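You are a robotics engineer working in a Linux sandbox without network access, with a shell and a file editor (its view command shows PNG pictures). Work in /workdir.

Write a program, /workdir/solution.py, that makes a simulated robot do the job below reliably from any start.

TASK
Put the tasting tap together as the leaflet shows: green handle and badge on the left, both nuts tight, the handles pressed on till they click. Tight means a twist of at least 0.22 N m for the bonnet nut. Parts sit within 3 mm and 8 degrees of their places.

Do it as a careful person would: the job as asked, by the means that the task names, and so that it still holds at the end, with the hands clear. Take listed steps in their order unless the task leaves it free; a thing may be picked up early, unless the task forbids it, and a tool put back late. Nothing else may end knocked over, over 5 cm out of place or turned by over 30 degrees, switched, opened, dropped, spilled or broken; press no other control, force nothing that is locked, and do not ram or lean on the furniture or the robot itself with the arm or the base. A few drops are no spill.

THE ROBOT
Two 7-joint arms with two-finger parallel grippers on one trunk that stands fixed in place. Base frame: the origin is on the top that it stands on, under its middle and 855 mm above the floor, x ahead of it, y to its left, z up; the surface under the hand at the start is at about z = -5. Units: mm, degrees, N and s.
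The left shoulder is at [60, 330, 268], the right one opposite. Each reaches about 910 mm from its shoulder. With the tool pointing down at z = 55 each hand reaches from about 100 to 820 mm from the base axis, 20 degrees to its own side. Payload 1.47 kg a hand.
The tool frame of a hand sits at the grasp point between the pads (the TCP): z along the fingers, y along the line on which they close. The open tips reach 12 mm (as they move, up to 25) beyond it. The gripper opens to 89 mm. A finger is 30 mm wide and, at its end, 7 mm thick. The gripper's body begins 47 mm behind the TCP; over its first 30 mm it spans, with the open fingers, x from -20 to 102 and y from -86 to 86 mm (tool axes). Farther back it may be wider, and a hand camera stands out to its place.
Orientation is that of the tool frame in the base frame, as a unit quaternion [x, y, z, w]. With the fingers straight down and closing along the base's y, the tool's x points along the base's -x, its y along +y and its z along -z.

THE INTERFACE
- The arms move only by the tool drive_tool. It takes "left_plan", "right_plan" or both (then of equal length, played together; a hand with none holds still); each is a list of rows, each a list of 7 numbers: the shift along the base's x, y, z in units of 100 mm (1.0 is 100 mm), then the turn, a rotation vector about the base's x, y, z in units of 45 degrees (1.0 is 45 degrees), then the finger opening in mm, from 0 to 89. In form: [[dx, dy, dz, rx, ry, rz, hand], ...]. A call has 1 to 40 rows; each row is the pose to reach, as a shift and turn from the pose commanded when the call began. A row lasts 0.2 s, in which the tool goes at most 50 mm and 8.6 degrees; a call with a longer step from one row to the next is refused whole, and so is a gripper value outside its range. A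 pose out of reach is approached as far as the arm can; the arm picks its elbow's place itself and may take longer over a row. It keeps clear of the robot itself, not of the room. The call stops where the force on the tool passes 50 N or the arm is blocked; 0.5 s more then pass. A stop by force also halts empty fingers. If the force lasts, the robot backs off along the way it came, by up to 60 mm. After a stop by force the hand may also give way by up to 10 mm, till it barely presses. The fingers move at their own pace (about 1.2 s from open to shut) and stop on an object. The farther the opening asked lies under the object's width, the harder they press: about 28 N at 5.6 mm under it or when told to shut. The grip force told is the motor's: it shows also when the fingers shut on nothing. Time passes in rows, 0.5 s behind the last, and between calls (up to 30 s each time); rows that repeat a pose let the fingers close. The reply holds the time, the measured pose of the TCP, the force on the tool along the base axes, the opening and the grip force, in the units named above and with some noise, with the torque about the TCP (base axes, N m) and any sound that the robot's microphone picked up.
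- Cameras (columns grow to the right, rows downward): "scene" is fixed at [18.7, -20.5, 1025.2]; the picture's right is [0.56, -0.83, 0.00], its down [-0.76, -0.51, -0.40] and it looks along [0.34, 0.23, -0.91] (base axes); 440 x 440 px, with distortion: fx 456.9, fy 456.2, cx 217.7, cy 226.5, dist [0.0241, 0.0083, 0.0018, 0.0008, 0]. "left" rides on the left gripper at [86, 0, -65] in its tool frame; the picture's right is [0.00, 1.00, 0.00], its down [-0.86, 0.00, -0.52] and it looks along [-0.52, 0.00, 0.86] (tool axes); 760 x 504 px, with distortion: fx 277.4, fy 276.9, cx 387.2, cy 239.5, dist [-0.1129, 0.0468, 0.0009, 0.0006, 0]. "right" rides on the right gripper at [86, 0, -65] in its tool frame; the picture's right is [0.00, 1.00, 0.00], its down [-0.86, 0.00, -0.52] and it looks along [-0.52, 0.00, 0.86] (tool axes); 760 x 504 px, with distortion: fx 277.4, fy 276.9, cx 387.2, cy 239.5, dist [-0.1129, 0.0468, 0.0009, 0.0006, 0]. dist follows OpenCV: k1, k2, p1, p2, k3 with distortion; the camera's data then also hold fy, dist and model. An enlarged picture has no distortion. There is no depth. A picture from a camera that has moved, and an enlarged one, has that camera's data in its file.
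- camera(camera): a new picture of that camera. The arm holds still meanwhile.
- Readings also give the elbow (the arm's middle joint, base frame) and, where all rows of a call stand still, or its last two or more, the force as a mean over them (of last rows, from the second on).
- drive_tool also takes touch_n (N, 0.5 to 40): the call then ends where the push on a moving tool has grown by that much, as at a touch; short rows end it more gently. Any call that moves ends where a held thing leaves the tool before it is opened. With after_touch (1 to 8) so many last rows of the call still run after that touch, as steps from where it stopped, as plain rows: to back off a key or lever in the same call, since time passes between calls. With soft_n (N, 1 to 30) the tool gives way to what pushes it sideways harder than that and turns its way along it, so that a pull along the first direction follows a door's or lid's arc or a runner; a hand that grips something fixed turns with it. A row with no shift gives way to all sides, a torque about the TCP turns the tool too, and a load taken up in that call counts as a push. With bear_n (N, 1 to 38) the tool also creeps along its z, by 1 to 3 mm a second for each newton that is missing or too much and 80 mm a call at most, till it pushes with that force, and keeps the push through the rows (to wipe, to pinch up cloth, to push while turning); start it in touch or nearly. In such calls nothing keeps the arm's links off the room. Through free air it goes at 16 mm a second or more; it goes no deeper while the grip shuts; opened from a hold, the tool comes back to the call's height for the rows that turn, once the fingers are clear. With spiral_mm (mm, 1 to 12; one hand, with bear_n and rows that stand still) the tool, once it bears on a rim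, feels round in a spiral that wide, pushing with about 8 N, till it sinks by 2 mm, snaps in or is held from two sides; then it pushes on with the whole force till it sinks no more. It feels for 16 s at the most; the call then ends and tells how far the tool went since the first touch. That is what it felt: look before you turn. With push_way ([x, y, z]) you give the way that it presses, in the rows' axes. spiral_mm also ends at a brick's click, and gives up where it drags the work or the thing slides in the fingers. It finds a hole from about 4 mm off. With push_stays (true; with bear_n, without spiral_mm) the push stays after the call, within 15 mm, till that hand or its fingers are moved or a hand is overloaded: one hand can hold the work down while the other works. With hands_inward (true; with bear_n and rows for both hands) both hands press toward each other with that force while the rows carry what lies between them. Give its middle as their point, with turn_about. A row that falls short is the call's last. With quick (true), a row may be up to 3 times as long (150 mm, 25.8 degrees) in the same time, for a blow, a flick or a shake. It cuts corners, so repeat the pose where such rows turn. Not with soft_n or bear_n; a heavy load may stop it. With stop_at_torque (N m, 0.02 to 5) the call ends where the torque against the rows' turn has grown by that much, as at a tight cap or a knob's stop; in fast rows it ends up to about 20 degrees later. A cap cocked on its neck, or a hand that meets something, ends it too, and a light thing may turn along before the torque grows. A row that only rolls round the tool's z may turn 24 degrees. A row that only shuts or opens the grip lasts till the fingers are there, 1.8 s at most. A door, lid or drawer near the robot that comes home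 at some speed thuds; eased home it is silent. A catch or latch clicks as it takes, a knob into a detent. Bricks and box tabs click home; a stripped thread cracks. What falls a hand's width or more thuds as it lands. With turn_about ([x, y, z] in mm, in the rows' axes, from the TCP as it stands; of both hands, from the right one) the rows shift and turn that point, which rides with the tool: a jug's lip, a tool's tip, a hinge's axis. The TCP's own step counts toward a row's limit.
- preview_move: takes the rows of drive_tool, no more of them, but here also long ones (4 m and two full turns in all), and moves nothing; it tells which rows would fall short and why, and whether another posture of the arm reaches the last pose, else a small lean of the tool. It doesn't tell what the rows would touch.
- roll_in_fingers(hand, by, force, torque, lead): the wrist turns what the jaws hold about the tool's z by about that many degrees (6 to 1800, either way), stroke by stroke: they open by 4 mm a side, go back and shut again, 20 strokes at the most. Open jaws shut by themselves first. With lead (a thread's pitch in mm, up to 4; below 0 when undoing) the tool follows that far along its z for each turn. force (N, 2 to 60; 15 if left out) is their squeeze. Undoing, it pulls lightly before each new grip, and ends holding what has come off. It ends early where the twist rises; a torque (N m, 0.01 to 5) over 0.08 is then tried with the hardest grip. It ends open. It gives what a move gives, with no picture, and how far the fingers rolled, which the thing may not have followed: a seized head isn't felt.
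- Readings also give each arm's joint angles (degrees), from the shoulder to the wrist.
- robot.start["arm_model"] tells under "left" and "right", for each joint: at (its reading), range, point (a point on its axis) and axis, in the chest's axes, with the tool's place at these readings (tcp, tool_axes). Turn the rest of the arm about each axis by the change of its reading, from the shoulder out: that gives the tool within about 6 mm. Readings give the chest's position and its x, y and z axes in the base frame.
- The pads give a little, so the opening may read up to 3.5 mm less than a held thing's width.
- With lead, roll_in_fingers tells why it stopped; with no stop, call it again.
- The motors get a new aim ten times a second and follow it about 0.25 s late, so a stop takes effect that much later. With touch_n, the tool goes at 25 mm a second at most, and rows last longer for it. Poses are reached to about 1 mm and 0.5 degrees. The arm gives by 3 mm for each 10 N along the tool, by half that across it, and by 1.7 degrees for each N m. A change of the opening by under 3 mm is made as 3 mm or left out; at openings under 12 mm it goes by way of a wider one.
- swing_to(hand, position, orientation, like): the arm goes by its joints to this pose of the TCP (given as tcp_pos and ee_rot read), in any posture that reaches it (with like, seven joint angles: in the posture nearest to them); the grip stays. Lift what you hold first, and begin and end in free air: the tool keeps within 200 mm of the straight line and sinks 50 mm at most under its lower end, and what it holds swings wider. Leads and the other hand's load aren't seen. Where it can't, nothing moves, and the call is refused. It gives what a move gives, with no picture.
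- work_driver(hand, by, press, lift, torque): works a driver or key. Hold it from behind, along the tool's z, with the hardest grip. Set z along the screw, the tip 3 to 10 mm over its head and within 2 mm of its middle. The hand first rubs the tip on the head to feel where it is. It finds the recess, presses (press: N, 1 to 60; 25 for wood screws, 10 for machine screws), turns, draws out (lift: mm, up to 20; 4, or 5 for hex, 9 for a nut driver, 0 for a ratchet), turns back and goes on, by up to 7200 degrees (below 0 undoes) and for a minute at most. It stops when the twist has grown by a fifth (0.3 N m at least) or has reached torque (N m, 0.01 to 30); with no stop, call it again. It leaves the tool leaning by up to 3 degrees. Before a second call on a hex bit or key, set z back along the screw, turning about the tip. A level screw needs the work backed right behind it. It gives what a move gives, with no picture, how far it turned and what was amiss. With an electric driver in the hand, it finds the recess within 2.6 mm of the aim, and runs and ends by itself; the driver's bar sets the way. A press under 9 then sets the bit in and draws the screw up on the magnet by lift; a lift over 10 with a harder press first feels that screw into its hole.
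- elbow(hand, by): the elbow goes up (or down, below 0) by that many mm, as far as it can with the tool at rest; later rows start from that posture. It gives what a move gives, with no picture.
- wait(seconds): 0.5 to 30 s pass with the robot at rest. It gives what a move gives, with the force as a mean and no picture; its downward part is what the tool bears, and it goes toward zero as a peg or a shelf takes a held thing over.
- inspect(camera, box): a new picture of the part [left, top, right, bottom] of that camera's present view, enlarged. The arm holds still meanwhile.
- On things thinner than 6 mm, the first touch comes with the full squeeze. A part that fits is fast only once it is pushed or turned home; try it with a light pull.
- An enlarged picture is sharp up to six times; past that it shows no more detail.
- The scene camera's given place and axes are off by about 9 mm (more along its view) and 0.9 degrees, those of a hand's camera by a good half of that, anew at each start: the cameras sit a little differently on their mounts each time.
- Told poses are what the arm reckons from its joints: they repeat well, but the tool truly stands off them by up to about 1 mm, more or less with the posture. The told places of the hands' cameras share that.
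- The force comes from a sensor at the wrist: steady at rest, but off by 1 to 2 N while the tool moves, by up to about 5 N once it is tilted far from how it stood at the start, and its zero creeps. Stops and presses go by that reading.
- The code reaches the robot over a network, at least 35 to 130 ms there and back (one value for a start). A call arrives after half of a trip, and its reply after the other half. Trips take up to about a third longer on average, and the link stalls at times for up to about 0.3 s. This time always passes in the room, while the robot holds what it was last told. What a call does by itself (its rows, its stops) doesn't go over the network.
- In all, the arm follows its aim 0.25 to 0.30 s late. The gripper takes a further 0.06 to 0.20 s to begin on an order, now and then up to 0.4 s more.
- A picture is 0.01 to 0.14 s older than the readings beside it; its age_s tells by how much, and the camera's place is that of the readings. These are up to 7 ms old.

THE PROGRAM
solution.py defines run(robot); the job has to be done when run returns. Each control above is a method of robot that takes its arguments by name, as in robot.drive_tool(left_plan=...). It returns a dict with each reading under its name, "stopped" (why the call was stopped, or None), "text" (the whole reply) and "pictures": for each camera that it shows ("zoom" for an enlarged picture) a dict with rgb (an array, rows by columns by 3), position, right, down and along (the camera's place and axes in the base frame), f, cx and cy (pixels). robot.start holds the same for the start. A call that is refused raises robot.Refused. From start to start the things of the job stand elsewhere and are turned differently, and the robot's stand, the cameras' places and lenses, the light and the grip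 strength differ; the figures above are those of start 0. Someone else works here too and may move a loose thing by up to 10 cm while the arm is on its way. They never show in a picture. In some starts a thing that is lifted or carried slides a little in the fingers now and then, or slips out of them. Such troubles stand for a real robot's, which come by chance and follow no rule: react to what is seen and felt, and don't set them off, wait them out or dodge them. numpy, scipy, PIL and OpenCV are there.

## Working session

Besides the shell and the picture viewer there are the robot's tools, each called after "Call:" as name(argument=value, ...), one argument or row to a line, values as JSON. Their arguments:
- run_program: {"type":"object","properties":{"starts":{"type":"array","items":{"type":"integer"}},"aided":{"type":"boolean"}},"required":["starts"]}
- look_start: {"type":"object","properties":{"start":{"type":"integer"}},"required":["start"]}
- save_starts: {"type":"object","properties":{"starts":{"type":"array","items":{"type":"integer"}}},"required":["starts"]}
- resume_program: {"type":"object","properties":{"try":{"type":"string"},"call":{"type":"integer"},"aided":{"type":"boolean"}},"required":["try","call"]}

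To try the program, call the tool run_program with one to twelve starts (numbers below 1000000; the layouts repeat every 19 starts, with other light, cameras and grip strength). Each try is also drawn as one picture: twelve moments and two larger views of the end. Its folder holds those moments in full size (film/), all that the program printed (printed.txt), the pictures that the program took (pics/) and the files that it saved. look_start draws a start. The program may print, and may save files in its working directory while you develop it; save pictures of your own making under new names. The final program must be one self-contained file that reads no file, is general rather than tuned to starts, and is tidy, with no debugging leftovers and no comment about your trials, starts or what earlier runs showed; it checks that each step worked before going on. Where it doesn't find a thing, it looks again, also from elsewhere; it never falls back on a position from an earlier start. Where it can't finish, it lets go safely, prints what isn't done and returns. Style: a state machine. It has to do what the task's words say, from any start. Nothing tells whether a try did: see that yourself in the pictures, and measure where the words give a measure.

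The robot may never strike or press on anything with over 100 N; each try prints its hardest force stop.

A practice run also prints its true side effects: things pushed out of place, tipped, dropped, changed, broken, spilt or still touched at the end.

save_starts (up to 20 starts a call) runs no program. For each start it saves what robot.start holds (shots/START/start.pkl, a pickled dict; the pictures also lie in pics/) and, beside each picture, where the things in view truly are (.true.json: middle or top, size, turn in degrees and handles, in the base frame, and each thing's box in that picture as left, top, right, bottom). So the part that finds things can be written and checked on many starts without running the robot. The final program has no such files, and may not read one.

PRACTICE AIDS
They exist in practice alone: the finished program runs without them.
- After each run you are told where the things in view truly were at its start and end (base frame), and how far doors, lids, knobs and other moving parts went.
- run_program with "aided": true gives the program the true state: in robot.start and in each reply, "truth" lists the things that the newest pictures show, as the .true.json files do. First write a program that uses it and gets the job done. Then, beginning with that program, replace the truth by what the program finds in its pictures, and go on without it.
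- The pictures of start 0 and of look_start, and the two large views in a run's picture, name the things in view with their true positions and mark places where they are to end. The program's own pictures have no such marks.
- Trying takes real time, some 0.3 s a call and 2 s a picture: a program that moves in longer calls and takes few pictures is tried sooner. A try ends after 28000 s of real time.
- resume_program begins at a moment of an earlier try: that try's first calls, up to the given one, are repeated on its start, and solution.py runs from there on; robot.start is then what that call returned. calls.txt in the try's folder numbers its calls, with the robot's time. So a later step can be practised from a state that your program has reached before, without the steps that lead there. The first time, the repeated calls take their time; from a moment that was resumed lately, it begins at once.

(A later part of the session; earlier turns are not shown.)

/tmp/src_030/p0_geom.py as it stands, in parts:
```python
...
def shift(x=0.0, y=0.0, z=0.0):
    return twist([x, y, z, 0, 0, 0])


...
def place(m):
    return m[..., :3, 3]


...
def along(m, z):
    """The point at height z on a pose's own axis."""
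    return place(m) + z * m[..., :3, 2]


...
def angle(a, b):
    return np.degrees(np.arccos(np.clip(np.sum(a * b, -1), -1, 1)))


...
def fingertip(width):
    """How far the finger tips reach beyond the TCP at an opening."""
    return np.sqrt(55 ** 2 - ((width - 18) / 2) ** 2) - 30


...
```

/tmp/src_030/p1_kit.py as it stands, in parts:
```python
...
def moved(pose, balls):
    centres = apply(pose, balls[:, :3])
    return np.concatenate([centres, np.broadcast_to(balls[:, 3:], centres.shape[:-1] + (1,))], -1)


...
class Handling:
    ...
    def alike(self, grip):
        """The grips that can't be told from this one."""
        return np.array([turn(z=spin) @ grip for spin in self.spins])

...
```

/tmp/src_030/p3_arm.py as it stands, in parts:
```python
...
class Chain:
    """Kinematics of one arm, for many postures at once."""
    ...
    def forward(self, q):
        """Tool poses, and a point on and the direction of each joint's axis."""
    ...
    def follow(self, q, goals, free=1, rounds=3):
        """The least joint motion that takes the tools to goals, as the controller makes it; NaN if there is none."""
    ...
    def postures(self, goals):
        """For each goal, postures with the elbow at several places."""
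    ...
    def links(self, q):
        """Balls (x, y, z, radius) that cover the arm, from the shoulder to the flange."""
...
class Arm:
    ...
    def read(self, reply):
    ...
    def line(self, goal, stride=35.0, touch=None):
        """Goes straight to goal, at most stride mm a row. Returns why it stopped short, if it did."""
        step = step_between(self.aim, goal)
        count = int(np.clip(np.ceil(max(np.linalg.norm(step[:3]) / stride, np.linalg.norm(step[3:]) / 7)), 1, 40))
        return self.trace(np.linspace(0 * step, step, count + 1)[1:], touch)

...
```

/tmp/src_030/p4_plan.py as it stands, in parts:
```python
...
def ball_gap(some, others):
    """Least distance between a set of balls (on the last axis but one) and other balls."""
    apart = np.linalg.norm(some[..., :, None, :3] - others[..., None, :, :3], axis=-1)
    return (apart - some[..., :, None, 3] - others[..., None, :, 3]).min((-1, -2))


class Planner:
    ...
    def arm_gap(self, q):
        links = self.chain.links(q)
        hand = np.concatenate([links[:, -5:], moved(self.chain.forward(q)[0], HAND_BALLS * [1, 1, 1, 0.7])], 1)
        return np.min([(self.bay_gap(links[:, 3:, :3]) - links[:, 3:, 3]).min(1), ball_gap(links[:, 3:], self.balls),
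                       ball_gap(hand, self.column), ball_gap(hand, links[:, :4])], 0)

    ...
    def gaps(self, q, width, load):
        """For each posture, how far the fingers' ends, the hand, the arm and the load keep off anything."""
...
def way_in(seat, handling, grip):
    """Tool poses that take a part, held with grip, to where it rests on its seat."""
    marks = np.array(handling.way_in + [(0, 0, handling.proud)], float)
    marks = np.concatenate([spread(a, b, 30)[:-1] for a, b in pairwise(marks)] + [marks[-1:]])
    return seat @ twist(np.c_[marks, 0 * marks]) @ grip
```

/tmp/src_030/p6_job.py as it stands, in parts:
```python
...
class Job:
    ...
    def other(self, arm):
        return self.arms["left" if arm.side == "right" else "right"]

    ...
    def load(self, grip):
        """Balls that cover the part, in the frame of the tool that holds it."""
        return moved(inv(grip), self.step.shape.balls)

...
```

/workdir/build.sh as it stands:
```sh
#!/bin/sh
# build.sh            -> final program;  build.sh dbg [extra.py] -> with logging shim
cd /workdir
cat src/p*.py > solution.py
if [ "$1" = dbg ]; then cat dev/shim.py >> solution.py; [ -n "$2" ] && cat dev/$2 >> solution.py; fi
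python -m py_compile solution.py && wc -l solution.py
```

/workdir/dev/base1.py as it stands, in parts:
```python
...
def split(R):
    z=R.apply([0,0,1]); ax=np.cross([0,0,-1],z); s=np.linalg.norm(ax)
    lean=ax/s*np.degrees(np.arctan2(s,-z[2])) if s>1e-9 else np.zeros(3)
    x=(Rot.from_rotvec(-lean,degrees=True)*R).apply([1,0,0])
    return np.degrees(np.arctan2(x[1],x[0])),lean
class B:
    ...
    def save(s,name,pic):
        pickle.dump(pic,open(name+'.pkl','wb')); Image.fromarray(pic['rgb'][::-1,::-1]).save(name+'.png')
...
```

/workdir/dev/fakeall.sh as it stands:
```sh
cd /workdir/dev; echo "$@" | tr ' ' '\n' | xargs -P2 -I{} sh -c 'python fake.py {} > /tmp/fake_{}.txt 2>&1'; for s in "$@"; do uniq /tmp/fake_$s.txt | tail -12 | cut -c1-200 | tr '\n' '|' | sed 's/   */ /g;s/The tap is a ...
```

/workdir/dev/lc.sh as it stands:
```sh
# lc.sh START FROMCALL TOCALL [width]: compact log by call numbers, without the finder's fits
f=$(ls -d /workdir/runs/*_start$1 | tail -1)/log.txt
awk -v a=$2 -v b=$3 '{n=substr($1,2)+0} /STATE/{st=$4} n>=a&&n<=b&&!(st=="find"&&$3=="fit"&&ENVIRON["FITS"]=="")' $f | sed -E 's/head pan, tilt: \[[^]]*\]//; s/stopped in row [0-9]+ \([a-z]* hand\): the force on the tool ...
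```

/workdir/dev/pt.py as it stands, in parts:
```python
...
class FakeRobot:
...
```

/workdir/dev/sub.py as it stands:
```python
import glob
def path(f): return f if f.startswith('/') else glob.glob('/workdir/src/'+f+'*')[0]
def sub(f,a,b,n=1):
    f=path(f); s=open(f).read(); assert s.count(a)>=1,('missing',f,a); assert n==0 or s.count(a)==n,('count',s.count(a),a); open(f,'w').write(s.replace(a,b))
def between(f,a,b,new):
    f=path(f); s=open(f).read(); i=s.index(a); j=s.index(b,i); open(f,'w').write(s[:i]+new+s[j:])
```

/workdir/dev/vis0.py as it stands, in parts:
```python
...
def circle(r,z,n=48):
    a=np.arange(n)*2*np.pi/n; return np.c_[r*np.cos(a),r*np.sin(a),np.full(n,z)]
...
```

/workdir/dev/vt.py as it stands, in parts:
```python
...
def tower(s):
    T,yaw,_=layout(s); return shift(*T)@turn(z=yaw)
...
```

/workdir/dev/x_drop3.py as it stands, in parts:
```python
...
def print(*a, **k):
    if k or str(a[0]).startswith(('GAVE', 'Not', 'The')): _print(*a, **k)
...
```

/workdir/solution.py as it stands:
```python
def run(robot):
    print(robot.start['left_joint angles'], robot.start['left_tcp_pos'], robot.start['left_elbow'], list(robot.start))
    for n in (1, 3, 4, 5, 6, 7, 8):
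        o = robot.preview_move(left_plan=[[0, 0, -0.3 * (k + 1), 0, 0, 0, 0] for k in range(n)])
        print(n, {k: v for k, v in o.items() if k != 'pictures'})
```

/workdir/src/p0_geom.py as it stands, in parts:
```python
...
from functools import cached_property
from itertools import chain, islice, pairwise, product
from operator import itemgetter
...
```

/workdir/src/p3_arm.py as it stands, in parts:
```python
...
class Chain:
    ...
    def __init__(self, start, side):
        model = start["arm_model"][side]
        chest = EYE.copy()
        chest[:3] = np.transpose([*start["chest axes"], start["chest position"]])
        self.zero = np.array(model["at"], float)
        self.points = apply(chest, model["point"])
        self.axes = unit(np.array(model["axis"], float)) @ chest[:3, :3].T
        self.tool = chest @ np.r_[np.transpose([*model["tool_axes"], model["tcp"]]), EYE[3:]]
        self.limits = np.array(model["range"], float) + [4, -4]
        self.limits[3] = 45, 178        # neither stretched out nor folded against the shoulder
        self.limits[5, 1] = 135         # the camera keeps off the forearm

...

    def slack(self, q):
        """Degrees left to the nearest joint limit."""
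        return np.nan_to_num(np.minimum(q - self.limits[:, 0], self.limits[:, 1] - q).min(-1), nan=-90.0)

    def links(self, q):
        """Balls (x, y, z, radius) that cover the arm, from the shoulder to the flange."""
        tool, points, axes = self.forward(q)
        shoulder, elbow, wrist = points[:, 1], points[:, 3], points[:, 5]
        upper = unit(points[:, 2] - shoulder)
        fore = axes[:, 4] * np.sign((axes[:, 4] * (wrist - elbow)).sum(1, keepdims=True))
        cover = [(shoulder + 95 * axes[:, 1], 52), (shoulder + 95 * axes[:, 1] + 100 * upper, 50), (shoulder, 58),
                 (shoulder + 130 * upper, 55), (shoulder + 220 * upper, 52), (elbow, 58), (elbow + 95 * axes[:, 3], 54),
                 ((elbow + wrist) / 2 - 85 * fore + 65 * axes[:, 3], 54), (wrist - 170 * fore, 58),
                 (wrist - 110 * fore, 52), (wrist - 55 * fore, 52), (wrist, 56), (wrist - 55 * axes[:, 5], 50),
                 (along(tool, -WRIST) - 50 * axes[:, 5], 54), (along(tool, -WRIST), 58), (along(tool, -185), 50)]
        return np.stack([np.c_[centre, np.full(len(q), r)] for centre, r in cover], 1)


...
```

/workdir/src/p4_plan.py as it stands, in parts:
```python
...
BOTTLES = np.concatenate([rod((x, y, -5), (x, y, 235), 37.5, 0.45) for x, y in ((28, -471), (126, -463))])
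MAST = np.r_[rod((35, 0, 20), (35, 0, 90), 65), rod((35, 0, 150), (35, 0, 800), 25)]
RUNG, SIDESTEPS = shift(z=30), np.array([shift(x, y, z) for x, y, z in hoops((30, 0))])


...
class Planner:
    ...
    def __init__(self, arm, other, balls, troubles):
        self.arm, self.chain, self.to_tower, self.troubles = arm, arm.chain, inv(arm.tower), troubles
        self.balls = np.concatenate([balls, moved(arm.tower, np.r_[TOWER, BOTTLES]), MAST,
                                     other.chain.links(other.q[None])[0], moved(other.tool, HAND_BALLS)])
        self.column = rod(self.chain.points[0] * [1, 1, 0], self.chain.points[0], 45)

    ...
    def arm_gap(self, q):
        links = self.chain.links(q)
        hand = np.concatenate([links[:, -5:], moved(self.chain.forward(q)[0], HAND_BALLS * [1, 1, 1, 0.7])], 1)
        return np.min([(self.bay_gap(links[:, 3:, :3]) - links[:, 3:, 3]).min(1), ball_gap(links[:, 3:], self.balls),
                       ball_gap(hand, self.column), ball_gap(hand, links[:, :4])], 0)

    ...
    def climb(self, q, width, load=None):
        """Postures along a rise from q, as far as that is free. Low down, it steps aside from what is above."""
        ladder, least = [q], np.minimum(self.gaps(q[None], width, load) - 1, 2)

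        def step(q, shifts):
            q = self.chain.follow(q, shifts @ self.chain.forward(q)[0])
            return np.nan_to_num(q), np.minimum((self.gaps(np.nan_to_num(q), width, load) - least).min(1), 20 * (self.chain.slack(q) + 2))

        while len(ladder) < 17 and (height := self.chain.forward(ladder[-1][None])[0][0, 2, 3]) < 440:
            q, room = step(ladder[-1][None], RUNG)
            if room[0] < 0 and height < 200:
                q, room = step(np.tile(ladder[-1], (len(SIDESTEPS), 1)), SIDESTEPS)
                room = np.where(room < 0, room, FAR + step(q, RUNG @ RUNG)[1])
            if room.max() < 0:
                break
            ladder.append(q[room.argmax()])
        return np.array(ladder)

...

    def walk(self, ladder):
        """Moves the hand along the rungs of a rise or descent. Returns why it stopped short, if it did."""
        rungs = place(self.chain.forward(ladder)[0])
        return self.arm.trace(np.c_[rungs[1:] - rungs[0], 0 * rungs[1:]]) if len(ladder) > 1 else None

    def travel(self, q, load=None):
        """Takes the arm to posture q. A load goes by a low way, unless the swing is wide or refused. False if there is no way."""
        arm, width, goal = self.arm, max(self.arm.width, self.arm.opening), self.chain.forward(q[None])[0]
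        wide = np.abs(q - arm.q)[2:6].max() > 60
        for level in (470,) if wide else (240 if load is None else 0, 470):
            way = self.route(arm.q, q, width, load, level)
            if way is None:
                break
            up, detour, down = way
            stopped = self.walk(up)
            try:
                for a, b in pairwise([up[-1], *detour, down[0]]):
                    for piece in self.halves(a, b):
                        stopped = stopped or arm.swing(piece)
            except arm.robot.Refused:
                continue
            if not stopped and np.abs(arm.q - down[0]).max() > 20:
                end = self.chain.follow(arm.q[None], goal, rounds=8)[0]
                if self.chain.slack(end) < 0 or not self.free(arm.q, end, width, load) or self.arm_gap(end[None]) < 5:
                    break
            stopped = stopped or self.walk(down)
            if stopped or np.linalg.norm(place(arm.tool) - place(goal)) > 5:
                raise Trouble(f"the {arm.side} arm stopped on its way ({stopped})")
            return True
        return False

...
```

Call:
resume_program(
  try="030_start235",
  call=95,
  aided=true,
)

```text
start 235: the program ran to its end; ended at 154 s after 7 calls; force stops 0; side effects: tap grid is still touched; picture: runs/031_start235/film.png
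truly, at the start (base frame, mm): drip grid middle [381.0, 452.0, 14.0], turned -81.0 degrees; tap lever middle [273.0, 490.0, 37.0], turned -81.0 degrees; seal ring middle [190.0, 476.0, 14.0], turned -81.0 degrees; tap badge middle [459.0, -22.0, 31.0], turned -81.0 degrees; tap lever middle [288.0, 401.0, 37.0], turned -81.0 degrees; seal ring middle [204.0, 387.0, 14.0], turned -81.0 degrees; tap badge middle [445.0, 62.0, 31.0], turned -81.0 degrees; bonnet nut middle [273.0, 60.0, 9.0], turned 39.0 degrees; tap handle middle [357.0, -61.0, 11.0], turned 62.0 degrees; bonnet nut middle [295.0, -94.0, 9.0], turned -84.0 degrees; tap handle middle [365.0, 72.0, 11.0], turned -167.0 degrees; crown cap middle [570.0, -336.0, 264.0], turned -103.0 degrees; crown cap middle [482.0, -373.0, 264.0], turned -89.0 degrees; crown cap middle [644.0, -274.0, 264.0], turned -69.0 degrees; crown cap middle [528.0, -221.0, 264.0], turned -43.0 degrees; crown cap middle [433.0, -245.0, 264.0], turned -67.0 degrees
truly, at the end (base frame, mm): drip grid middle [229.0, 199.0, 256.0], turned -81.0 degrees; tap lever middle [273.0, 490.0, 37.0], turned -81.0 degrees; seal ring middle [190.0, 476.0, 14.0], turned -81.0 degrees; tap badge middle [459.0, -22.0, 31.0], turned -81.0 degrees; tap lever middle [288.0, 401.0, 37.0], turned -81.0 degrees; seal ring middle [204.0, 387.0, 14.0], turned -81.0 degrees; tap badge middle [445.0, 62.0, 31.0], turned -81.0 degrees; bonnet nut middle [273.0, 60.0, 9.0], turned 39.0 degrees; tap handle middle [357.0, -61.0, 11.0], turned 62.0 degrees; bonnet nut middle [295.0, -94.0, 9.0], turned -84.0 degrees; tap handle middle [365.0, 72.0, 11.0], turned -167.0 degrees; crown cap middle [433.0, -245.0, 264.0], turned -67.0 degrees; tap tower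 middle [329.0, 215.0, 101.0], turned -81.0 degrees; blue work board middle [324.0, 214.0, 8.0], turned -81.0 degrees; crown cap middle [482.0, -373.0, 264.0], turned -89.0 degrees; ring pull middle [330.0, -314.0, 154.0], turned to -0.0 degrees (shut 0.0, open 85.0)
truly, parts that move: right curtain slides from 0 (shut) to 806 (open) mm: 644.6 at the start, 644.6 to 644.6 on the way, 644.6 at the end; ring pull turns from 0 (shut) to 85 (open) degrees: -0 at the start, -0 to -0 on the way, -0 at the end
320.0, 35.0], 'yaw': -81.0, 'tilt': 0, 'foot_top_z': [-10.0, 25.0]}, {'name': 'crown cap', 'centre': [482.0, -373.0, 264.0], 'size': [31.0, 29.0, 6.0], 'yaw': -89.0, 'tilt': 0, 'foot_top_z': [260.0, 267.0]}]}
8 {'stopped': None, 'text': 'every row is in reach', 'every row is in reach': '', 'truth': [{'name': 'drip grid', 'centre': [229.0, 199.0, 256.0], 'size': [168.0, 74.0, 30.0], 'yaw': -81.0, 'tilt': 1, 'foot_top_z': [241.0, 272.0]}, {'name': 'tap lever', 'centre': [273.0, 490.0, 37.0], 'size': [13.0, 13.0, 75.0], 'yaw': -81.0, 'tilt': 0, 'foot_top_z': [-1.0, 74.0]}, {'name': 'seal ring', 'centre': [190.0, 476.0, 14.0], 'size': [20.0, 19.0, 6.0], 'yaw': -81.0, 'tilt': 0, 'foot_top_z': [11.0, 17.0]}, {'name': 'tap badge', 'centre': [459.0, -22.0, 31.0], 'size': [47.0, 8.0, 64.0], 'yaw': -81.0, 'tilt': 0, 'foot_top_z': [-1.0, 64.0]}, {'name': 'tap lever', 'centre': [288.0, 401.0, 37.0], 'size': [13.0, 13.0, 75.0], 'yaw': -81.0, 'tilt': 0, 'foot_top_z': [-1.0, 74.0]}, {'name': 'seal ring', 'centre': [204.0, 387.0, 14.0], 'size': [20.0, 19.0, 6.0], 'yaw': -81.0, 'tilt': 0, 'foot_top_z': [11.0, 17.0]}, {'name': 'tap badge', 'centre': [445.0, 62.0, 31.0], 'size': [47.0, 8.0, 64.0], 'yaw': -81.0, 'tilt': 0, 'foot_top_z': [-1.0, 64.0]}, {'name': 'bonnet nut', 'centre': [273.0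, 60.0, 9.0], 'size': [35.0, 34.0, 20.0], 'yaw': 39.0, 'tilt': 0, 'foot_top_z': [-1.0, 19.0]}, {'name': 'tap handle', 'centre': [357.0, -61.0, 11.0], 'size': [27.0, 27.0, 84.0], 'yaw': 62.0, 'tilt': 86, 'foot_top_z': [-9.0, 31.0]}, {'name': 'bonnet nut', 'centre': [295.0, -94.0, 9.0], 'size': [35.0, 34.0, 20.0], 'yaw': -84.0, 'tilt': 0, 'foot_top_z': [-1.0, 19.0]}, {'name': 'tap handle', 'centre': [365.0, 72.0, 11.0], 'size': [27.0, 27.0, 84.0], 'yaw': -167.0, 'tilt': 86, 'foot_top_z': [-9.0, 31.0]}, {'name': 'crown cap', 'centre': [433.0, -245.0, 264.0], 'size': [31.0, 29.0, 6.0], 'yaw': -67.0, 'tilt': 0, 'foot_top_z': [260.0, 267.0]}, {'name': 'crown cap', 'centre': [528.0, -221.0, 264.0], 'size': [31.0, 29.0, 6.0], 'yaw': -43.0, 'tilt': 0, 'foot_top_z': [260.0, 267.0]}, {'name': 'tap tower', 'centre': [329.0, 215.0, 101.0], 'size': [200.0, 200.0, 204.0], 'yaw': -81.0, 'tilt': 0, 'foot_top_z': [-1.0, 203.0]}, {'name': 'blue work board', 'centre': [324.0, 214.0, 8.0], 'size': [680.0, 320.0, 35.0], 'yaw': -81.0, 'tilt': 0, 'foot_top_z': [-10.0, 25.0]}, {'name': 'crown cap', 'centre': [482.0, -373.0, 264.0], 'size': [31.0, 29.0, 6.0], 'yaw': -89.0, 'tilt': 0, 'foot_top_z': [260.0, 267.0]}]}
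```

```bash
cd /workdir && cut -c1-420 runs/031_start235/printed.txt | head -1; cut -c1-70 runs/031_start235/printed.txt | tail -7
python dev/dv.py 'runs/0[23][0-8]_*' | head -14 | cut -c1-190; grep -n "^\[96 \|^\[103 " runs/030_start235/log.txt | grep drive | cut -c100-700
```

```text
[2.2, -72.3, 25.2, 152.2, 21.5, 91.7, -157.3] [208.7, 195.9, 280.7] [-205.0, 317.9, 402.1] ['stopped', 'text', 'time_s', 'left_tcp_pos', 'left_ee_rot', 'left_ft_force', 'left_ft_torque', 'left_width', 'left_gripper_force', 'left_joint angles', 'left_elbow', 'right_tcp_pos', 'right_ee_rot', 'right_ft_force', 'right_ft_torque', 'right_width', 'right_gripper_force', 'right_joint angles', 'right_elbow', 'chest position',
1 {'stopped': None, 'text': 'every row is in reach', 'every row is in 
3 {'stopped': None, 'text': 'every row is in reach', 'every row is in 
4 {'stopped': None, 'text': 'every row is in reach', 'every row is in 
5 {'stopped': None, 'text': 'every row is in reach', 'every row is in 
6 {'stopped': None, 'text': 'every row is in reach', 'every row is in 
7 {'stopped': None, 'text': 'every row is in reach', 'every row is in 
8 {'stopped': None, 'text': 'every row is in reach', 'every row is in 
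7578
nan 028_start218 496 r  drag right lever len 26 J4 0 rate 0 ws 999 [nan nan nan nan nan nan nan] [ 37. -35.  15. 181. -86.   4. -73.]
nan 030_start221 334 l  approach right lever len 352 J4 173 rate 20 ws 137 [nan nan nan nan nan nan nan] [  25.  -20.    4.  166.  122.   19. -137.]
193 028_start209 638 l  drag right lever len 361 J4 175 rate 10 ws 120 [ -5. -18.   2. 171.  99.  38. -53.] [  59.  -60. -112.  170.  -94.    9.   76.]
149 028_start218 497 r  find right lever len 372 J4 186 rate 19 ws 97 [  76.  -58.  -12.  135.  -32.   74. -142.] [ -27.  -41.   30.  110. -144.  -75.  -28.]
116 028_start218 953 r  recover green badge len 63 J4 179 rate 12 ws 138 [  71.  -15.   -2.  177.   54.  -36. -155.] [ 146.   57. -118.  174.  -62.  -47.  -50.]
69 028_start209 170 r  approach drip grid len 103 J4 109 rate 5 ws 403 [  6.  28.  95. 109. -50.  81.  13.] [  38.   97.  134.  107. -110.  148.   23.]
29 024_start58 95 l  insert drip grid len 48 J4 174 rate 10 ws 169 [  3. -34.  61. 174.  39.  23.  34.] [ 16. -28.  39. 176.  10.  19.  53.]
28 028_start218 946 r  drag green badge len 393 J4 177 rate 13 ws 153 [  39.   17.   19.  173.   28.  -59. -136.] [  66.   16.   -9.  174.   22.  -56. -127.]
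23 030_start228 145 l  insert drip grid len 51 J4 176 rate 10 ws 161 [  6. -29.  53. 176.  33.  17.  28.] [ 15. -26.  36. 177.  10.  15.  43.]
23 025_start92 1109 r  approach white badge len 91 J4 174 rate 17 ws 171 [-15.  -6.  63. 173.  33. -37.  22.] [  8.  -3.  41. 172.  37. -39.  17.]
20 028_start218 1247 r  approach white badge len 357 J4 173 rate 12 ws 165 [  7.  15.  24. 170.   4. -56.  -9.] [ 26.  14.   4. 170.   0. -56.  -3.]
19 022_start38 95 l  insert drip grid len 47 J4 176 rate 11 ws 157 [  8. -26.  47. 176.  23.  14.  36.] [ 15. -24.  34. 177.   4.  13.  48.]
19 028_start218 1201 r  approach white badge len 360 J4 173 rate 17 ws 174 [ -0.  15.  27. 170.  -1. -56.  -7.] [ 18.  14.   8. 170.  -5. -56.  -1.]
107] F [ 0.  -0.2 -0.2] w 7.9   the left forearm leant on something, up to 383 N | hardest press of base, trunk or arm so far: 378 N | stops so far: 1 | stopped in row 1 (left hand): the arm was blocked (forearm on something outside); the commanded pose is now the measured one
F [ 0.1 -0.1 -0.2] w 7.9   the left upper arm leant on something, up to 63 N | hardest press of base, trunk or arm so far: 378 N | stops so far: 2 | stopped in row 3 (left hand): the arm was blocked (upper arm on something outside); the commanded pose is now the measured one
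```

```bash
cd /workdir && cat > /tmp/t.py <<'EOF'
import re,glob,pickle,numpy as np,cv2
Q=[]
for f in glob.glob('/workdir/runs/0[23]*/log.txt'):
    for m in re.finditer(r' q \[([^]]*)\]',open(f).read()): Q.append(np.array(m[1].split(),float))
Q=np.array(Q); print(len(Q)); np.save('/tmp/Q.npy',Q)
o=[x for x in pickle.load(open('/tmp/dv.pkl','rb')) if np.isfinite(x[0]) and x[0]>6]
im=np.full((640,1100,3),255,np.uint8); P=lambda q:(int(550+3.6*q[2]),int(620-(q[3]-145)*15))
for a in range(-150,151,30): cv2.line(im,P([0,0,a,145]),P([0,0,a,185]),(220,220,220)); cv2.putText(im,str(a),P([0,0,a,144]),0,.4,(0,0,0))
for a in range(150,186,5): cv2.line(im,P([0,0,-150,a]),P([0,0,150,a]),(220,220,220)); cv2.putText(im,str(a),P([0,0,-152,a]),0,.4,(0,0,0))
for q in Q: cv2.circle(im,P(q),2,(90,90,90),-1)
for x in o: cv2.line(im,P(x[9]),P(x[10]),(0,0,255)); cv2.circle(im,P(x[9]),4,(0,0,255),-1); cv2.circle(im,P(x[10]),4,(0,160,0),-1)
cv2.circle(im,P([0,0,42,175]),7,(255,0,0),2)
cv2.imwrite('/tmp/a.png',im)
EOF
python /tmp/t.py
```

```text
19329
```

View /tmp/a.png

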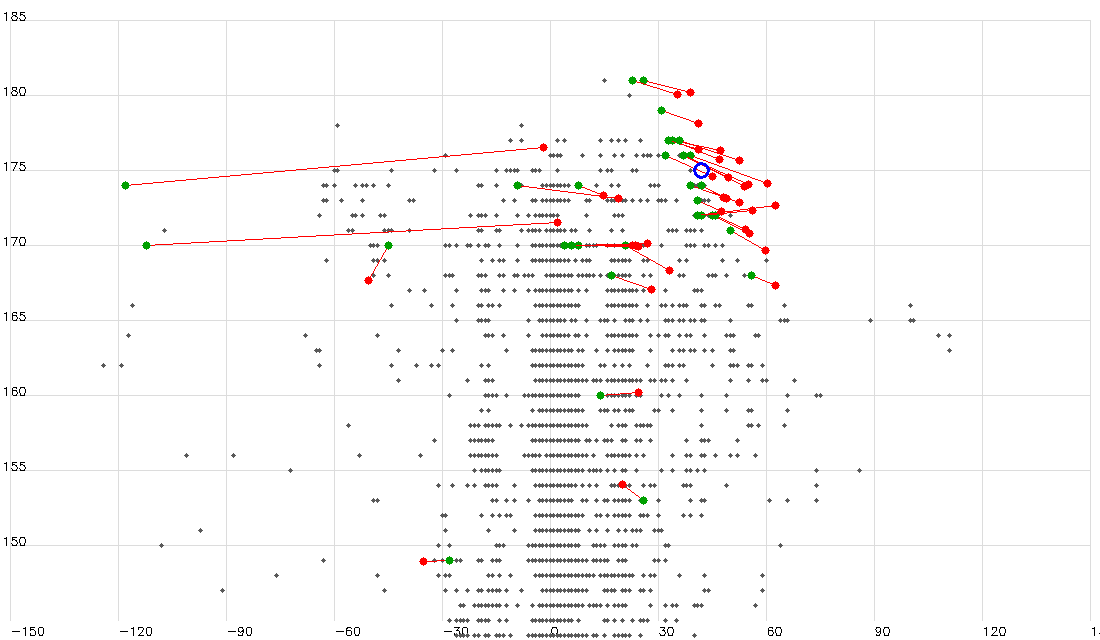

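```bash
cd /workdir; ./build.sh; cat > /tmp/t.py <<'EOF'
import sys; __name__='x'
exec(open('/workdir/dev/pt.py').read())
f=lambda j3:np.interp(j3,[0,25,35,40,46,56,65,100],[192,181,177,174.5,172,168,166,165])
for n in (7,0,26,45,19,38):
    r=FakeRobot(n); c=Chain(r.start,'left'); T=tower(n); print('layout',n,place(T).round())
    if n>19: continue
    for h in TAKE_GRID.holds:
        if not h.seats: continue
        for g in TAKE_GRID.alike(h.grip):
            if along(g,fingertip(8))[0]>-5 or g[0,2]<-.01 or g[0,0]>0: continue
            way=way_in(T@TRAY,TAKE_GRID,g); way=np.r_[[shift(z=z)@way[0] for z in (150,120,90,60,30)],way]
            q=c.postures(way[-1:])[0,0]; o=''
            for j3 in (-40,-20,-10,0,10,20,30,42):
                q=c.postures(way[-1:])[0,[0,1,2,3,4][np.argmin(abs(np.array([0,-20,20,-42,42])-j3))]].copy(); q[2]=j3; q=c.follow(q[None],way[-1],[1,1,0,1,1,1,1],10); P=[]
                for m in way[::-1]: q=c.follow(q,m); P.append(q[0])
                P=np.array(P)
                if np.isnan(P).any(): continue
                o+=' | %d: J4 %.0f m %.0f J1 %.0f'%(j3,P[:,3].max(),(f(P[:,2])-P[:,3]).min(),P[:,0].max())
            print('  lean %.0f off %.0f'%(angle(g[:3,2],-UP),along(g,fingertip(8))[0]),o)
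EOF
python /tmp/t.py
```

```text
1804 solution.py
layout 7 [329. 215.   0.]
  lean 16 off -11  | -40: J4 180 m 12 J1 80 | -20: J4 -178 m 370 J1 69 | -10: J4 -177 m 369 J1 63 | 0: J4 -176 m 368 J1 57 | 10: J4 -175 m 363 J1 50 | 20: J4 -175 m 358 J1 44 | 30: J4 -175 m 354 J1 38 | 42: J4 -176 m 350 J1 31
  lean 12 off -12  | -40: J4 179 m 13 J1 77 | -20: J4 -179 m 371 J1 65 | -10: J4 -179 m 371 J1 58 | 0: J4 -178 m 370 J1 50 | 10: J4 -177 m 365 J1 44 | 20: J4 -177 m 360 J1 38 | 30: J4 -178 m 357 J1 32 | 42: J4 -179 m 352 J1 25
  lean 6 off -18  | -40: J4 177 m 15 J1 74 | -20: J4 179 m 13 J1 60 | -10: J4 179 m 13 J1 52 | 0: J4 180 m 12 J1 44 | 10: J4 180 m 8 J1 38 | 20: J4 180 m 3 J1 32 | 30: J4 179 m -0 J1 25 | 42: J4 178 m -5 J1 19
  lean 0 off -23  | -40: J4 175 m 17 J1 70 | -20: J4 176 m 16 J1 54 | -10: J4 176 m 16 J1 46 | 0: J4 177 m 15 J1 39 | 10: J4 176 m 11 J1 32 | 20: J4 176 m 7 J1 26 | 30: J4 176 m 3 J1 20 | 42: J4 175 m -1 J1 12
layout 0 [354. 173.   4.]
  lean 16 off -11  | -40: J4 174 m 18 J1 81 | -20: J4 175 m 17 J1 69 | -10: J4 176 m 16 J1 63 | 0: J4 176 m 16 J1 56 | 10: J4 177 m 11 J1 49 | 20: J4 177 m 6 J1 42 | 30: J4 178 m 1 J1 36 | 42: J4 177 m -4 J1 28
  lean 12 off -12  | -40: J4 172 m 20 J1 79 | -20: J4 173 m 19 J1 65 | -10: J4 174 m 18 J1 58 | 0: J4 175 m 17 J1 51 | 10: J4 175 m 13 J1 43 | 20: J4 175 m 8 J1 37 | 30: J4 175 m 4 J1 30 | 42: J4 175 m -1 J1 22
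  lean 6 off -18  | -40: J4 170 m 22 J1 75 | -20: J4 171 m 21 J1 61 | -10: J4 172 m 20 J1 53 | 0: J4 172 m 19 J1 45 | 10: J4 172 m 15 J1 38 | 20: J4 172 m 11 J1 31 | 30: J4 172 m 7 J1 25 | 42: J4 171 m 2 J1 17
  lean 0 off -23  | -40: J4 168 m 24 J1 72 | -20: J4 169 m 23 J1 57 | -10: J4 169 m 23 J1 48 | 0: J4 169 m 22 J1 41 | 10: J4 169 m 19 J1 34 | 20: J4 169 m 15 J1 26 | 30: J4 168 m 11 J1 20 | 42: J4 168 m 6 J1 12
layout 26 [329. 215.  -1.]
layout 45 [328. 215.   2.]
layout 19 [354. 173.   7.]
  lean 16 off -11  | -40: J4 174 m 18 J1 81 | -20: J4 175 m 17 J1 69 | -10: J4 175 m 17 J1 62 | 0: J4 176 m 16 J1 56 | 10: J4 177 m 11 J1 49 | 20: J4 177 m 6 J1 42 | 30: J4 178 m 1 J1 35 | 42: J4 177 m -3 J1 27
  lean 12 off -12  | -40: J4 172 m 20 J1 79 | -20: J4 173 m 19 J1 65 | -10: J4 174 m 18 J1 58 | 0: J4 174 m 18 J1 50 | 10: J4 175 m 13 J1 43 | 20: J4 175 m 8 J1 36 | 30: J4 175 m 4 J1 30 | 42: J4 174 m -1 J1 22
  lean 6 off -18  | -40: J4 170 m 22 J1 76 | -20: J4 171 m 21 J1 61 | -10: J4 172 m 20 J1 53 | 0: J4 172 m 19 J1 45 | 10: J4 172 m 15 J1 38 | 20: J4 172 m 11 J1 31 | 30: J4 172 m 7 J1 24 | 42: J4 171 m 3 J1 17
  lean 0 off -23  | -40: J4 168 m 24 J1 72 | -20: J4 168 m 24 J1 57 | -10: J4 169 m 23 J1 48 | 0: J4 169 m 22 J1 41 | 10: J4 169 m 19 J1 33 | 20: J4 168 m 15 J1 26 | 30: J4 168 m 11 J1 19 | 42: J4 168 m 6 J1 11
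layout 38 [354. 173.   0.]
```

```bash
cd /workdir && cat > /tmp/t.py <<'EOF'
import sys; __name__='x'
exec(open('/workdir/dev/pt.py').read())
r=FakeRobot(7); C={h[0]:Chain(r.start,h) for h in('left','right')}
Q=np.unique(np.load('/tmp/Q.npy'),axis=0)
for lo in range(-180,180,30):
    k=(Q[:,4]>=lo)&(Q[:,4]<lo+30)&(abs(Q[:,2])<30); print(lo,k.sum(),np.sort(Q[k,3])[-4:],end=' ; ')
print()
def sg(c,q):
    L=c.links(q[None]); hand=np.concatenate([L[:,-5:],moved(c.forward(q[None])[0],HAND_BALLS*[1,1,1,.7])],1); col=rod(c.points[0]*[1,1,0],c.points[0],45)
    return np.round([ball_gap(hand,col)[0],ball_gap(hand,L[:,:4])[0],ball_gap(L[:,8:11],L[:,:3])[0],ball_gap(np.r_[hand[0],L[0,3:]],MAST)])
for h,q,dz,n in (('l',[-21,-56,-3,140,44,81,16],-30,12),('r',[67,9,-8,178,26,-53,-130],20,3)):
    c=C[h]; q=np.array([q],float); m=c.forward(q)[0][0]
    for i in range(n+1):
        if q[0,3]>160: print(h,q[0].round(),sg(c,q[0]))
        m=shift(z=dz)@m; q=c.follow(q,m)
c=C['l']; q=np.array([[0,0,0,175,0,0,0.]]); t,p,a=c.forward(q); print((p[0]-p[0,0]).round(),a[0].round(2),(place(t)-p[0,0]).round())
EOF
python /tmp/t.py; Q=1 sh dev/lc.sh 209 168 172 140;  Q=1 sh dev/lc.sh 221 333 336 200
```

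```text
-180 0 [] ; -150 12 [169. 170. 171. 174.] ; -120 68 [173. 173. 173. 174.] ; -90 200 [176. 176. 176. 181.] ; -60 482 [175. 176. 176. 177.] ; -30 3086 [177. 177. 177. 177.] ; 0 7713 [180. 181. 181. 181.] ; 30 891 [175. 176. 177. 177.] ; 60 266 [171. 175. 175. 176.] ; 90 80 [171. 171. 171. 172.] ; 120 15 [166. 168. 169. 169.] ; 150 0 [] ; 
l [-21. -61.  -2. 160.  48.  70.   5.] [141. 128. 104. 220.]
l [-21. -61.  -1. 165.  49.  67.   2.] [118. 105.  93. 221.]
l [-20. -60.  -1. 169.  51.  63.  -2.] [ 97.  84.  77. 222.]
l [-19. -58.  -1. 172.  54.  59.  -6.] [ 79.  66.  60. 224.]
l [-18. -55.  -1. 175.  58.  54. -11.] [ 63.  50.  45. 228.]
l [-15. -50.  -1. 177.  63.  49. -18.] [ 53.  40.  35. 233.]
l [-12. -42.  -3. 178.  70.  44. -27.] [ 49.  36.  31. 238.]
l [ -8. -33.  -5. 177.  80.  40. -39.] [ 53.  40.  35. 244.]
l [ -5. -22.  -8. 175.  90.  39. -53.] [ 65.  52.  46. 247.]
r [  67.    9.   -8.  178.   26.  -53. -130.] [ 27.  28.  30. 103.]
r [  69.    0.   -7.  179.   33.  -47. -136.] [ 22.  19.  26. 106.]
r [  70.   -8.   -5.  179.   43.  -41. -145.] [ 20.  12.  28. 110.]
r [  70.  -15.   -1.  177.   55.  -35. -156.] [ 23.  10.  36. 116.]
[[   0.    0.    0.]
 [  -0.    0.    0.]
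 [   0.   -0.  293.]
 [  52.    0.  293.]
 [ 160.   -0.  -41.]
 [ 160.   -0.  -41.]
 [ 244.   -0. -131.]] [[ 0.    0.   -1.  ]
 [ 0.    1.    0.  ]
 [-0.   -0.   -1.  ]
 [ 0.    1.   -0.  ]
 [-0.09  0.    1.  ]
 [ 0.    1.   -0.  ]
 [-0.09  0.    1.  ]] [[ 257.   -0. -281.]]
[168] swing r (-55.5,-90.4,339.9 t18.6@117 x@42) q [24 13 50 86 -23 99 27] w 88.4 dq 2 
[169] swing r (-190.6,-6.1,368.3 t21.8@-175 x@97) q [6 24 100 95 -45 93 6] w 88.4 dq 2 
[170] drive r (-190.2,-6.2,267.0 t21.9@-176 x@97) q [38 97 134 107 -110 148 23] w 88.4 
[170] TROUBLE approach drip grid Trouble('the right arm stopped on its way (None)')
[170] recover drip grid
[171] drive r (-190.5,-6.6,282.4 t21.9@-176 x@97) q [39 95 135 105 -109 148 23] w 88.4 
[172] drive r (-190.6,-6.6,282.4 t21.9@-176 x@97) q [39 95 135 105 -109 148 23] w 88.4 
[172] find drip grid
[333] swing l (13.6,120.8,460.6 t46.3@137 x@-41) q [11 -52 3 137 32 60 -43] w 16.8 dq 1 
[334] drive l (14.3,121.2,101.0 t46.3@137 x@-41) q [25 -20 4 166 122 19 -137] w 16.8 
[334] grasp right lever
[336] seen LEVER (66.9,70.7,18.7 t98.0@133 x@-42) A s0.64
[336] approach right lever
```

```bash
cd /workdir && cat > /tmp/t.py <<'EOF'
import sys,re; __name__='x'
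exec(open('/workdir/dev/pt.py').read())
r=FakeRobot(7); C={h[0]:Chain(r.start,h) for h in('left','right')}
def sg(c,q):
    L=c.links(q); H=moved(c.forward(q)[0],HAND_BALLS*[1,1,1,.7]); hand=np.concatenate([L[:,-5:],H],1); col=rod(c.points[0]*[1,1,0],c.points[0],45)
    return np.c_[ball_gap(hand,col),ball_gap(hand,L[:,:4]),ball_gap(L[:,3:],MAST),ball_gap(H,MAST)]
for h in 'lr':
    rows=[(f[14:26],m[1],np.array(m[2].split(),float)) for f in sorted(glob.glob('/workdir/runs/0[23]*/log.txt')) for m in re.finditer(r'\[(\d+) \d+s\] +\w+ '+h+r' .*? q \[([^]]*)\]',open(f).read())]
    G=sg(C[h],np.array([x[2] for x in rows])); normal=np.array([x[0][:3] in('022','024','026') for x in rows])
    for j,nm in enumerate(('col','links','mast','handmast')):
        print(h,nm,'all',np.sort(G[:,j])[:40:5].round(),'normal',np.sort(G[normal,j])[:24:4].round(),[rows[i][:2] for i in np.flatnonzero(normal)[G[normal,j].argsort()[:1]]])
c=C['r']; q=np.array([[6,24,100,95,-45,93,6.]]); m=c.forward(q)[0][0]
for i in range(10): print(q[0].round(),sg(c,q)[0].round()); m=shift(z=-30)@m; q=c.follow(q,m)
print([np.round(pickle.load(open(f'/workdir/shots/{n}/start.pkl','rb'))['pictures']['scene']['position']).tolist() for n in range(19)])
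EOF
python /tmp/t.py;  grep "^\[170 " runs/028_start209/log.txt | head -1 | cut -c120-600
```

```text
l col all [16. 30. 33. 40. 43. 46. 47. 51.] normal [41. 59. 59. 59. 64. 64.] [('022_start45/', '62')]
l links all [-43.   0.  17.  20.  26.  30.  35.  39.] normal [28. 46. 46. 46. 51. 52.] [('022_start45/', '62')]
l mast all [ 1.  4.  8.  9.  9. 11. 11. 12.] normal [ 1. 12. 14. 17. 17. 18.] [('022_start40/', '99')]
l handmast all [-2. 18. 21. 27. 31. 34. 39. 42.] normal [31. 42. 47. 51. 64. 83.] [('022_start40/', '96')]
r col all [17. 27. 33. 39. 41. 47. 50. 51.] normal [45. 50. 58. 64. 68. 69.] [('024_start66/', '541')]
r links all [ 8.  8. 14. 21. 24. 28. 32. 33.] normal [ 8. 12. 36. 37. 51. 54.] [('026_start105', '472')]
r mast all [-0.  8. 11. 13. 15. 17. 18. 20.] normal [ 3. 15. 17. 18. 21. 23.] [('022_start45/', '291')]
r handmast all [ 6. 16. 18. 26. 40. 45. 46. 47.] normal [45. 49. 54. 61. 68. 70.] [('022_start40/', '27')]
[  6.  24. 100.  95. -45.  93.   6.] [410. 281.  -0.  94.]
[  5.  25. 100. 100. -46.  89.   8.] [400. 268.   3.  94.]
[  4.  26.  99. 105. -48.  86.  11.] [391. 254.   7.  94.]
[  4.  27.  97. 109. -49.  82.  13.] [376. 240.  10.  94.]
[  6.  28.  94. 112. -51.  79.  15.] [363. 228.  14.  94.]
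[  8.  29.  91. 115. -53.  75.  17.] [351. 217.  17.  94.]
[ 10.  30.  87. 117. -55.  72.  20.] [341. 209.  21.  94.]
[ 14.  31.  82. 119. -58.  69.  22.] [333. 204.  26.  94.]
[ 17.  33.  77. 121. -62.  67.  25.] [328. 201.  31.  86.]
[ 20.  36.  73. 122. -65.  65.  28.] [324. 200.  36.  72.]
[[19.0, -20.0, 1025.0], [64.0, -29.0, 1086.0], [-100.0, -108.0, 1060.0], [94.0, -1031.0, 712.0], [45.0, -112.0, 1050.0], [86.0, -131.0, 1055.0], [-30.0, 20.0, 1055.0], [-238.0, -710.0, 1086.0], [-83.0, -1.0, 784.0], [-89.0, -3.0, 779.0], [24.0, -692.0, 529.0], [99.0, -817.0, 502.0], [-89.0, -4.0, 779.0], [-288.0, -347.0, 784.0], [-54.0, -128.0, 1024.0], [-38.0, -116.0, 1102.0], [-62.0, -32.0, 1029.0], [15.0, 72.0, 1041.0], [58.0, -718.0, 442.0]]
] w 88.4   head pan, tilt: [21.9, 58.3]
```

```bash
cd /workdir && python - <<'EOF'
exec(open('/workdir/dev/sub.py').read())
sub('p3','''        self.limits[3] = 45, 178        # neither stretched out nor folded against the shoulder
''','''        self.limits[3] = 45, 179        # the arm is never stretched out
''')
between('p3','    def slack(self','    def links(self','''    def slack(self, q):
        """Degrees left to the nearest joint limit, or to where the folded arm meets its own shoulder."""
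        fold = np.minimum(np.interp(q[..., 2], [20, 35, 46, 65], [179, 173, 168, 162]), np.interp(np.abs(q[..., 4]), [30, 120], [179, 169]))
        slack = np.minimum(q - self.limits[:, 0], self.limits[:, 1] - q).min(-1)
        return np.nan_to_num(np.minimum(slack, fold - q[..., 3]), nan=-90.0)

''')
between('p4','MAST =','RUNG, SIDESTEPS','''MAST = np.r_[rod((35, 0, 20), (35, 0, 90), 65), rod((35, 0, 150), (35, 0, 800), 25)]
SHYNESS = np.array([0, 0, 0, 15])       # any nearer to the robot itself, the controller throws the elbow round
''')
between('p4','        self.balls = np.concatenate([balls, moved(arm.tower','        self.column','''        robot = np.concatenate([MAST, other.chain.links(other.q[None])[0]]) + SHYNESS
        self.balls = np.concatenate([balls, moved(arm.tower, np.r_[TOWER, BOTTLES]), robot, moved(other.tool, HAND_BALLS)])
''')
sub('p4','HAND_BALLS * [1, 1, 1, 0.7])], 1)','HAND_BALLS * [1, 1, 1, 0.7])], 1) + SHYNESS')
between('p4','            if not stopped and np.abs(arm.q - down[0])','            stopped = stopped or self.walk(down)','''            if not stopped and not self.can_walk(down):
                break
''')
sub('p4','    def walk(self, ladder):','''    def can_walk(self, ladder):
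        """Whether the arm gets along the rungs in the posture that it has, which a swing doesn't hit exactly."""
        q = np.concatenate(list(accumulate(self.chain.forward(ladder)[0], self.chain.follow, initial=self.arm.q[None])))
        return self.chain.slack(q).min() > -2.5 and self.arm_gap(q).min() > -3

    def walk(self, ladder):''')
sub('p4','20 * (self.chain.slack(q) + 2))','20 * (self.chain.slack(q) - tightest))')
sub('p4','''        ladder, least = [q], np.minimum(self.gaps(q[None], width, load) - 1, 2)
''','''        ladder, least, tightest = [q], np.minimum(self.gaps(q[None], width, load) - 1, 2), min(self.chain.slack(q) - 2, -1)
''')
sub('p0','from itertools import chain,','from itertools import accumulate, chain,')
EOF
./build.sh; cp -r /tmp/fake /tmp/fake_old; sh dev/fakeall.sh 0 1 2 3 4 5 6 7 8 9 10 11 12 13 14 15 16 17 18 | sed 's/HIDDEN insert [a-z]* handle NUT [0-9.]*|//'
```

```text
1810 solution.py
0: OK| robot 663 s, cpu 40 s, calls 433|
1: OK| robot 685 s, cpu 41 s, calls 433|
2: OK| robot 703 s, cpu 49 s, calls 442|
3: OK| robot 666 s, cpu 39 s, calls 429|
4: OK| robot 663 s, cpu 41 s, calls 426|
5: OK| robot 679 s, cpu 42 s, calls 435|
6: OK| robot 668 s, cpu 46 s, calls 432|
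7: OK| robot 693 s, cpu 39 s, calls 440|
8: OK| robot 686 s, cpu 45 s, calls 436|
9: OK| robot 769 s, cpu 85 s, calls 485|
10: OK| robot 688 s, cpu 44 s, calls 439|
11: OK| robot 669 s, cpu 39 s, calls 428|
12: OK| robot 668 s, cpu 40 s, calls 428|
13: OK| robot 652 s, cpu 42 s, calls 422|
14: OK| robot 657 s, cpu 40 s, calls 424|
15: OK| robot 740 s, cpu 92 s, calls 466|
16: OK| robot 670 s, cpu 39 s, calls 431|
17: OK| robot 667 s, cpu 44 s, calls 427|
18: OK| robot 672 s, cpu 43 s, calls 434|
```

```bash
cd /workdir && for s in 237 232 220 221 224 228 230; do grep -n "stops so far\|leant on" runs/030_start$s/log.txt | grep "stopped\|leant" | grep -v "force on the tool changed" | sed -E "s/head pan, tilt: \[[^]]*\] \|//; s/^[0-9]+:/$s /; s/ +/ /g" | cut -c1-290 | head -5; grep "TROUBLE.*stopped on" runs/030_start$s/log.txt | cut -c1-130; done
```

```text
[245 381s] TROUBLE carry right lever Trouble('the left arm stopped on its way (stopped in row 7 (left hand): the held thing left t
[235 392s] TROUBLE drag right lever Trouble('the left arm stopped on its way (None)')
228 [1073 1961s] drive r (-91.2,-251.5,43.6 tilt 0.5@-141 x@-45) q [ 45 -5 3 158 0 26 90] F [0.2 0.3 0.4] w 46.0 {'bear_n': 10, 'push_way': [0, 0, -1], 'spiral_mm': 3} the right tool went since the first touch: [-0.8, -3.0, -0.2] | stops so far: 1, the hardest at 50 N | stopped in row 8 (r
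228 [1081 2018s] drive r (-83.7,-233.5,26.0 tilt 10.6@15 x@15) q [ 51 6 -3 146 9 37 21] F [-0.4 0.3 1.5] w 46.0 {'bear_n': 10, 'push_way': [0, 0, -1], 'spiral_mm': 3} the right tool went since the first touch: [-1.9, 1.2, -18.3] | stops so far: 1, the hardest at 50 N | stopped in row 8 (ri
230 [194 379s] drive l (-174.6,97.4,185.5 tilt 21.6@-178 x@-103) q [ 73 -59 8 170 -16 66 -20] F [-1. -2.1 -1.1] w 74.1 the left forearm leant on something, up to 51 N | hardest press of base, trunk or arm so far: 51 N | stops so far: 1 | stopped in row 6 (left hand): the arm was blocked (f
230 [771 1529s] drive r (115.8,-90.8,52.5 tilt 47.9@-81 x@-171) q [ 18 23 1 127 72 50 130] F [ 0.6 -0.4 -1. ] w 0.0 {'touch_n': 10} hardest press of base, trunk or arm so far: 51 N | stops so far: 2, the hardest at 50 N | stopped in row 7 (right hand): the force on the tool passed its limi
[194 379s] TROUBLE hold_out drip grid Trouble('the left arm stopped on its way (stopped in row 6 (left hand): the arm was blocked 
```

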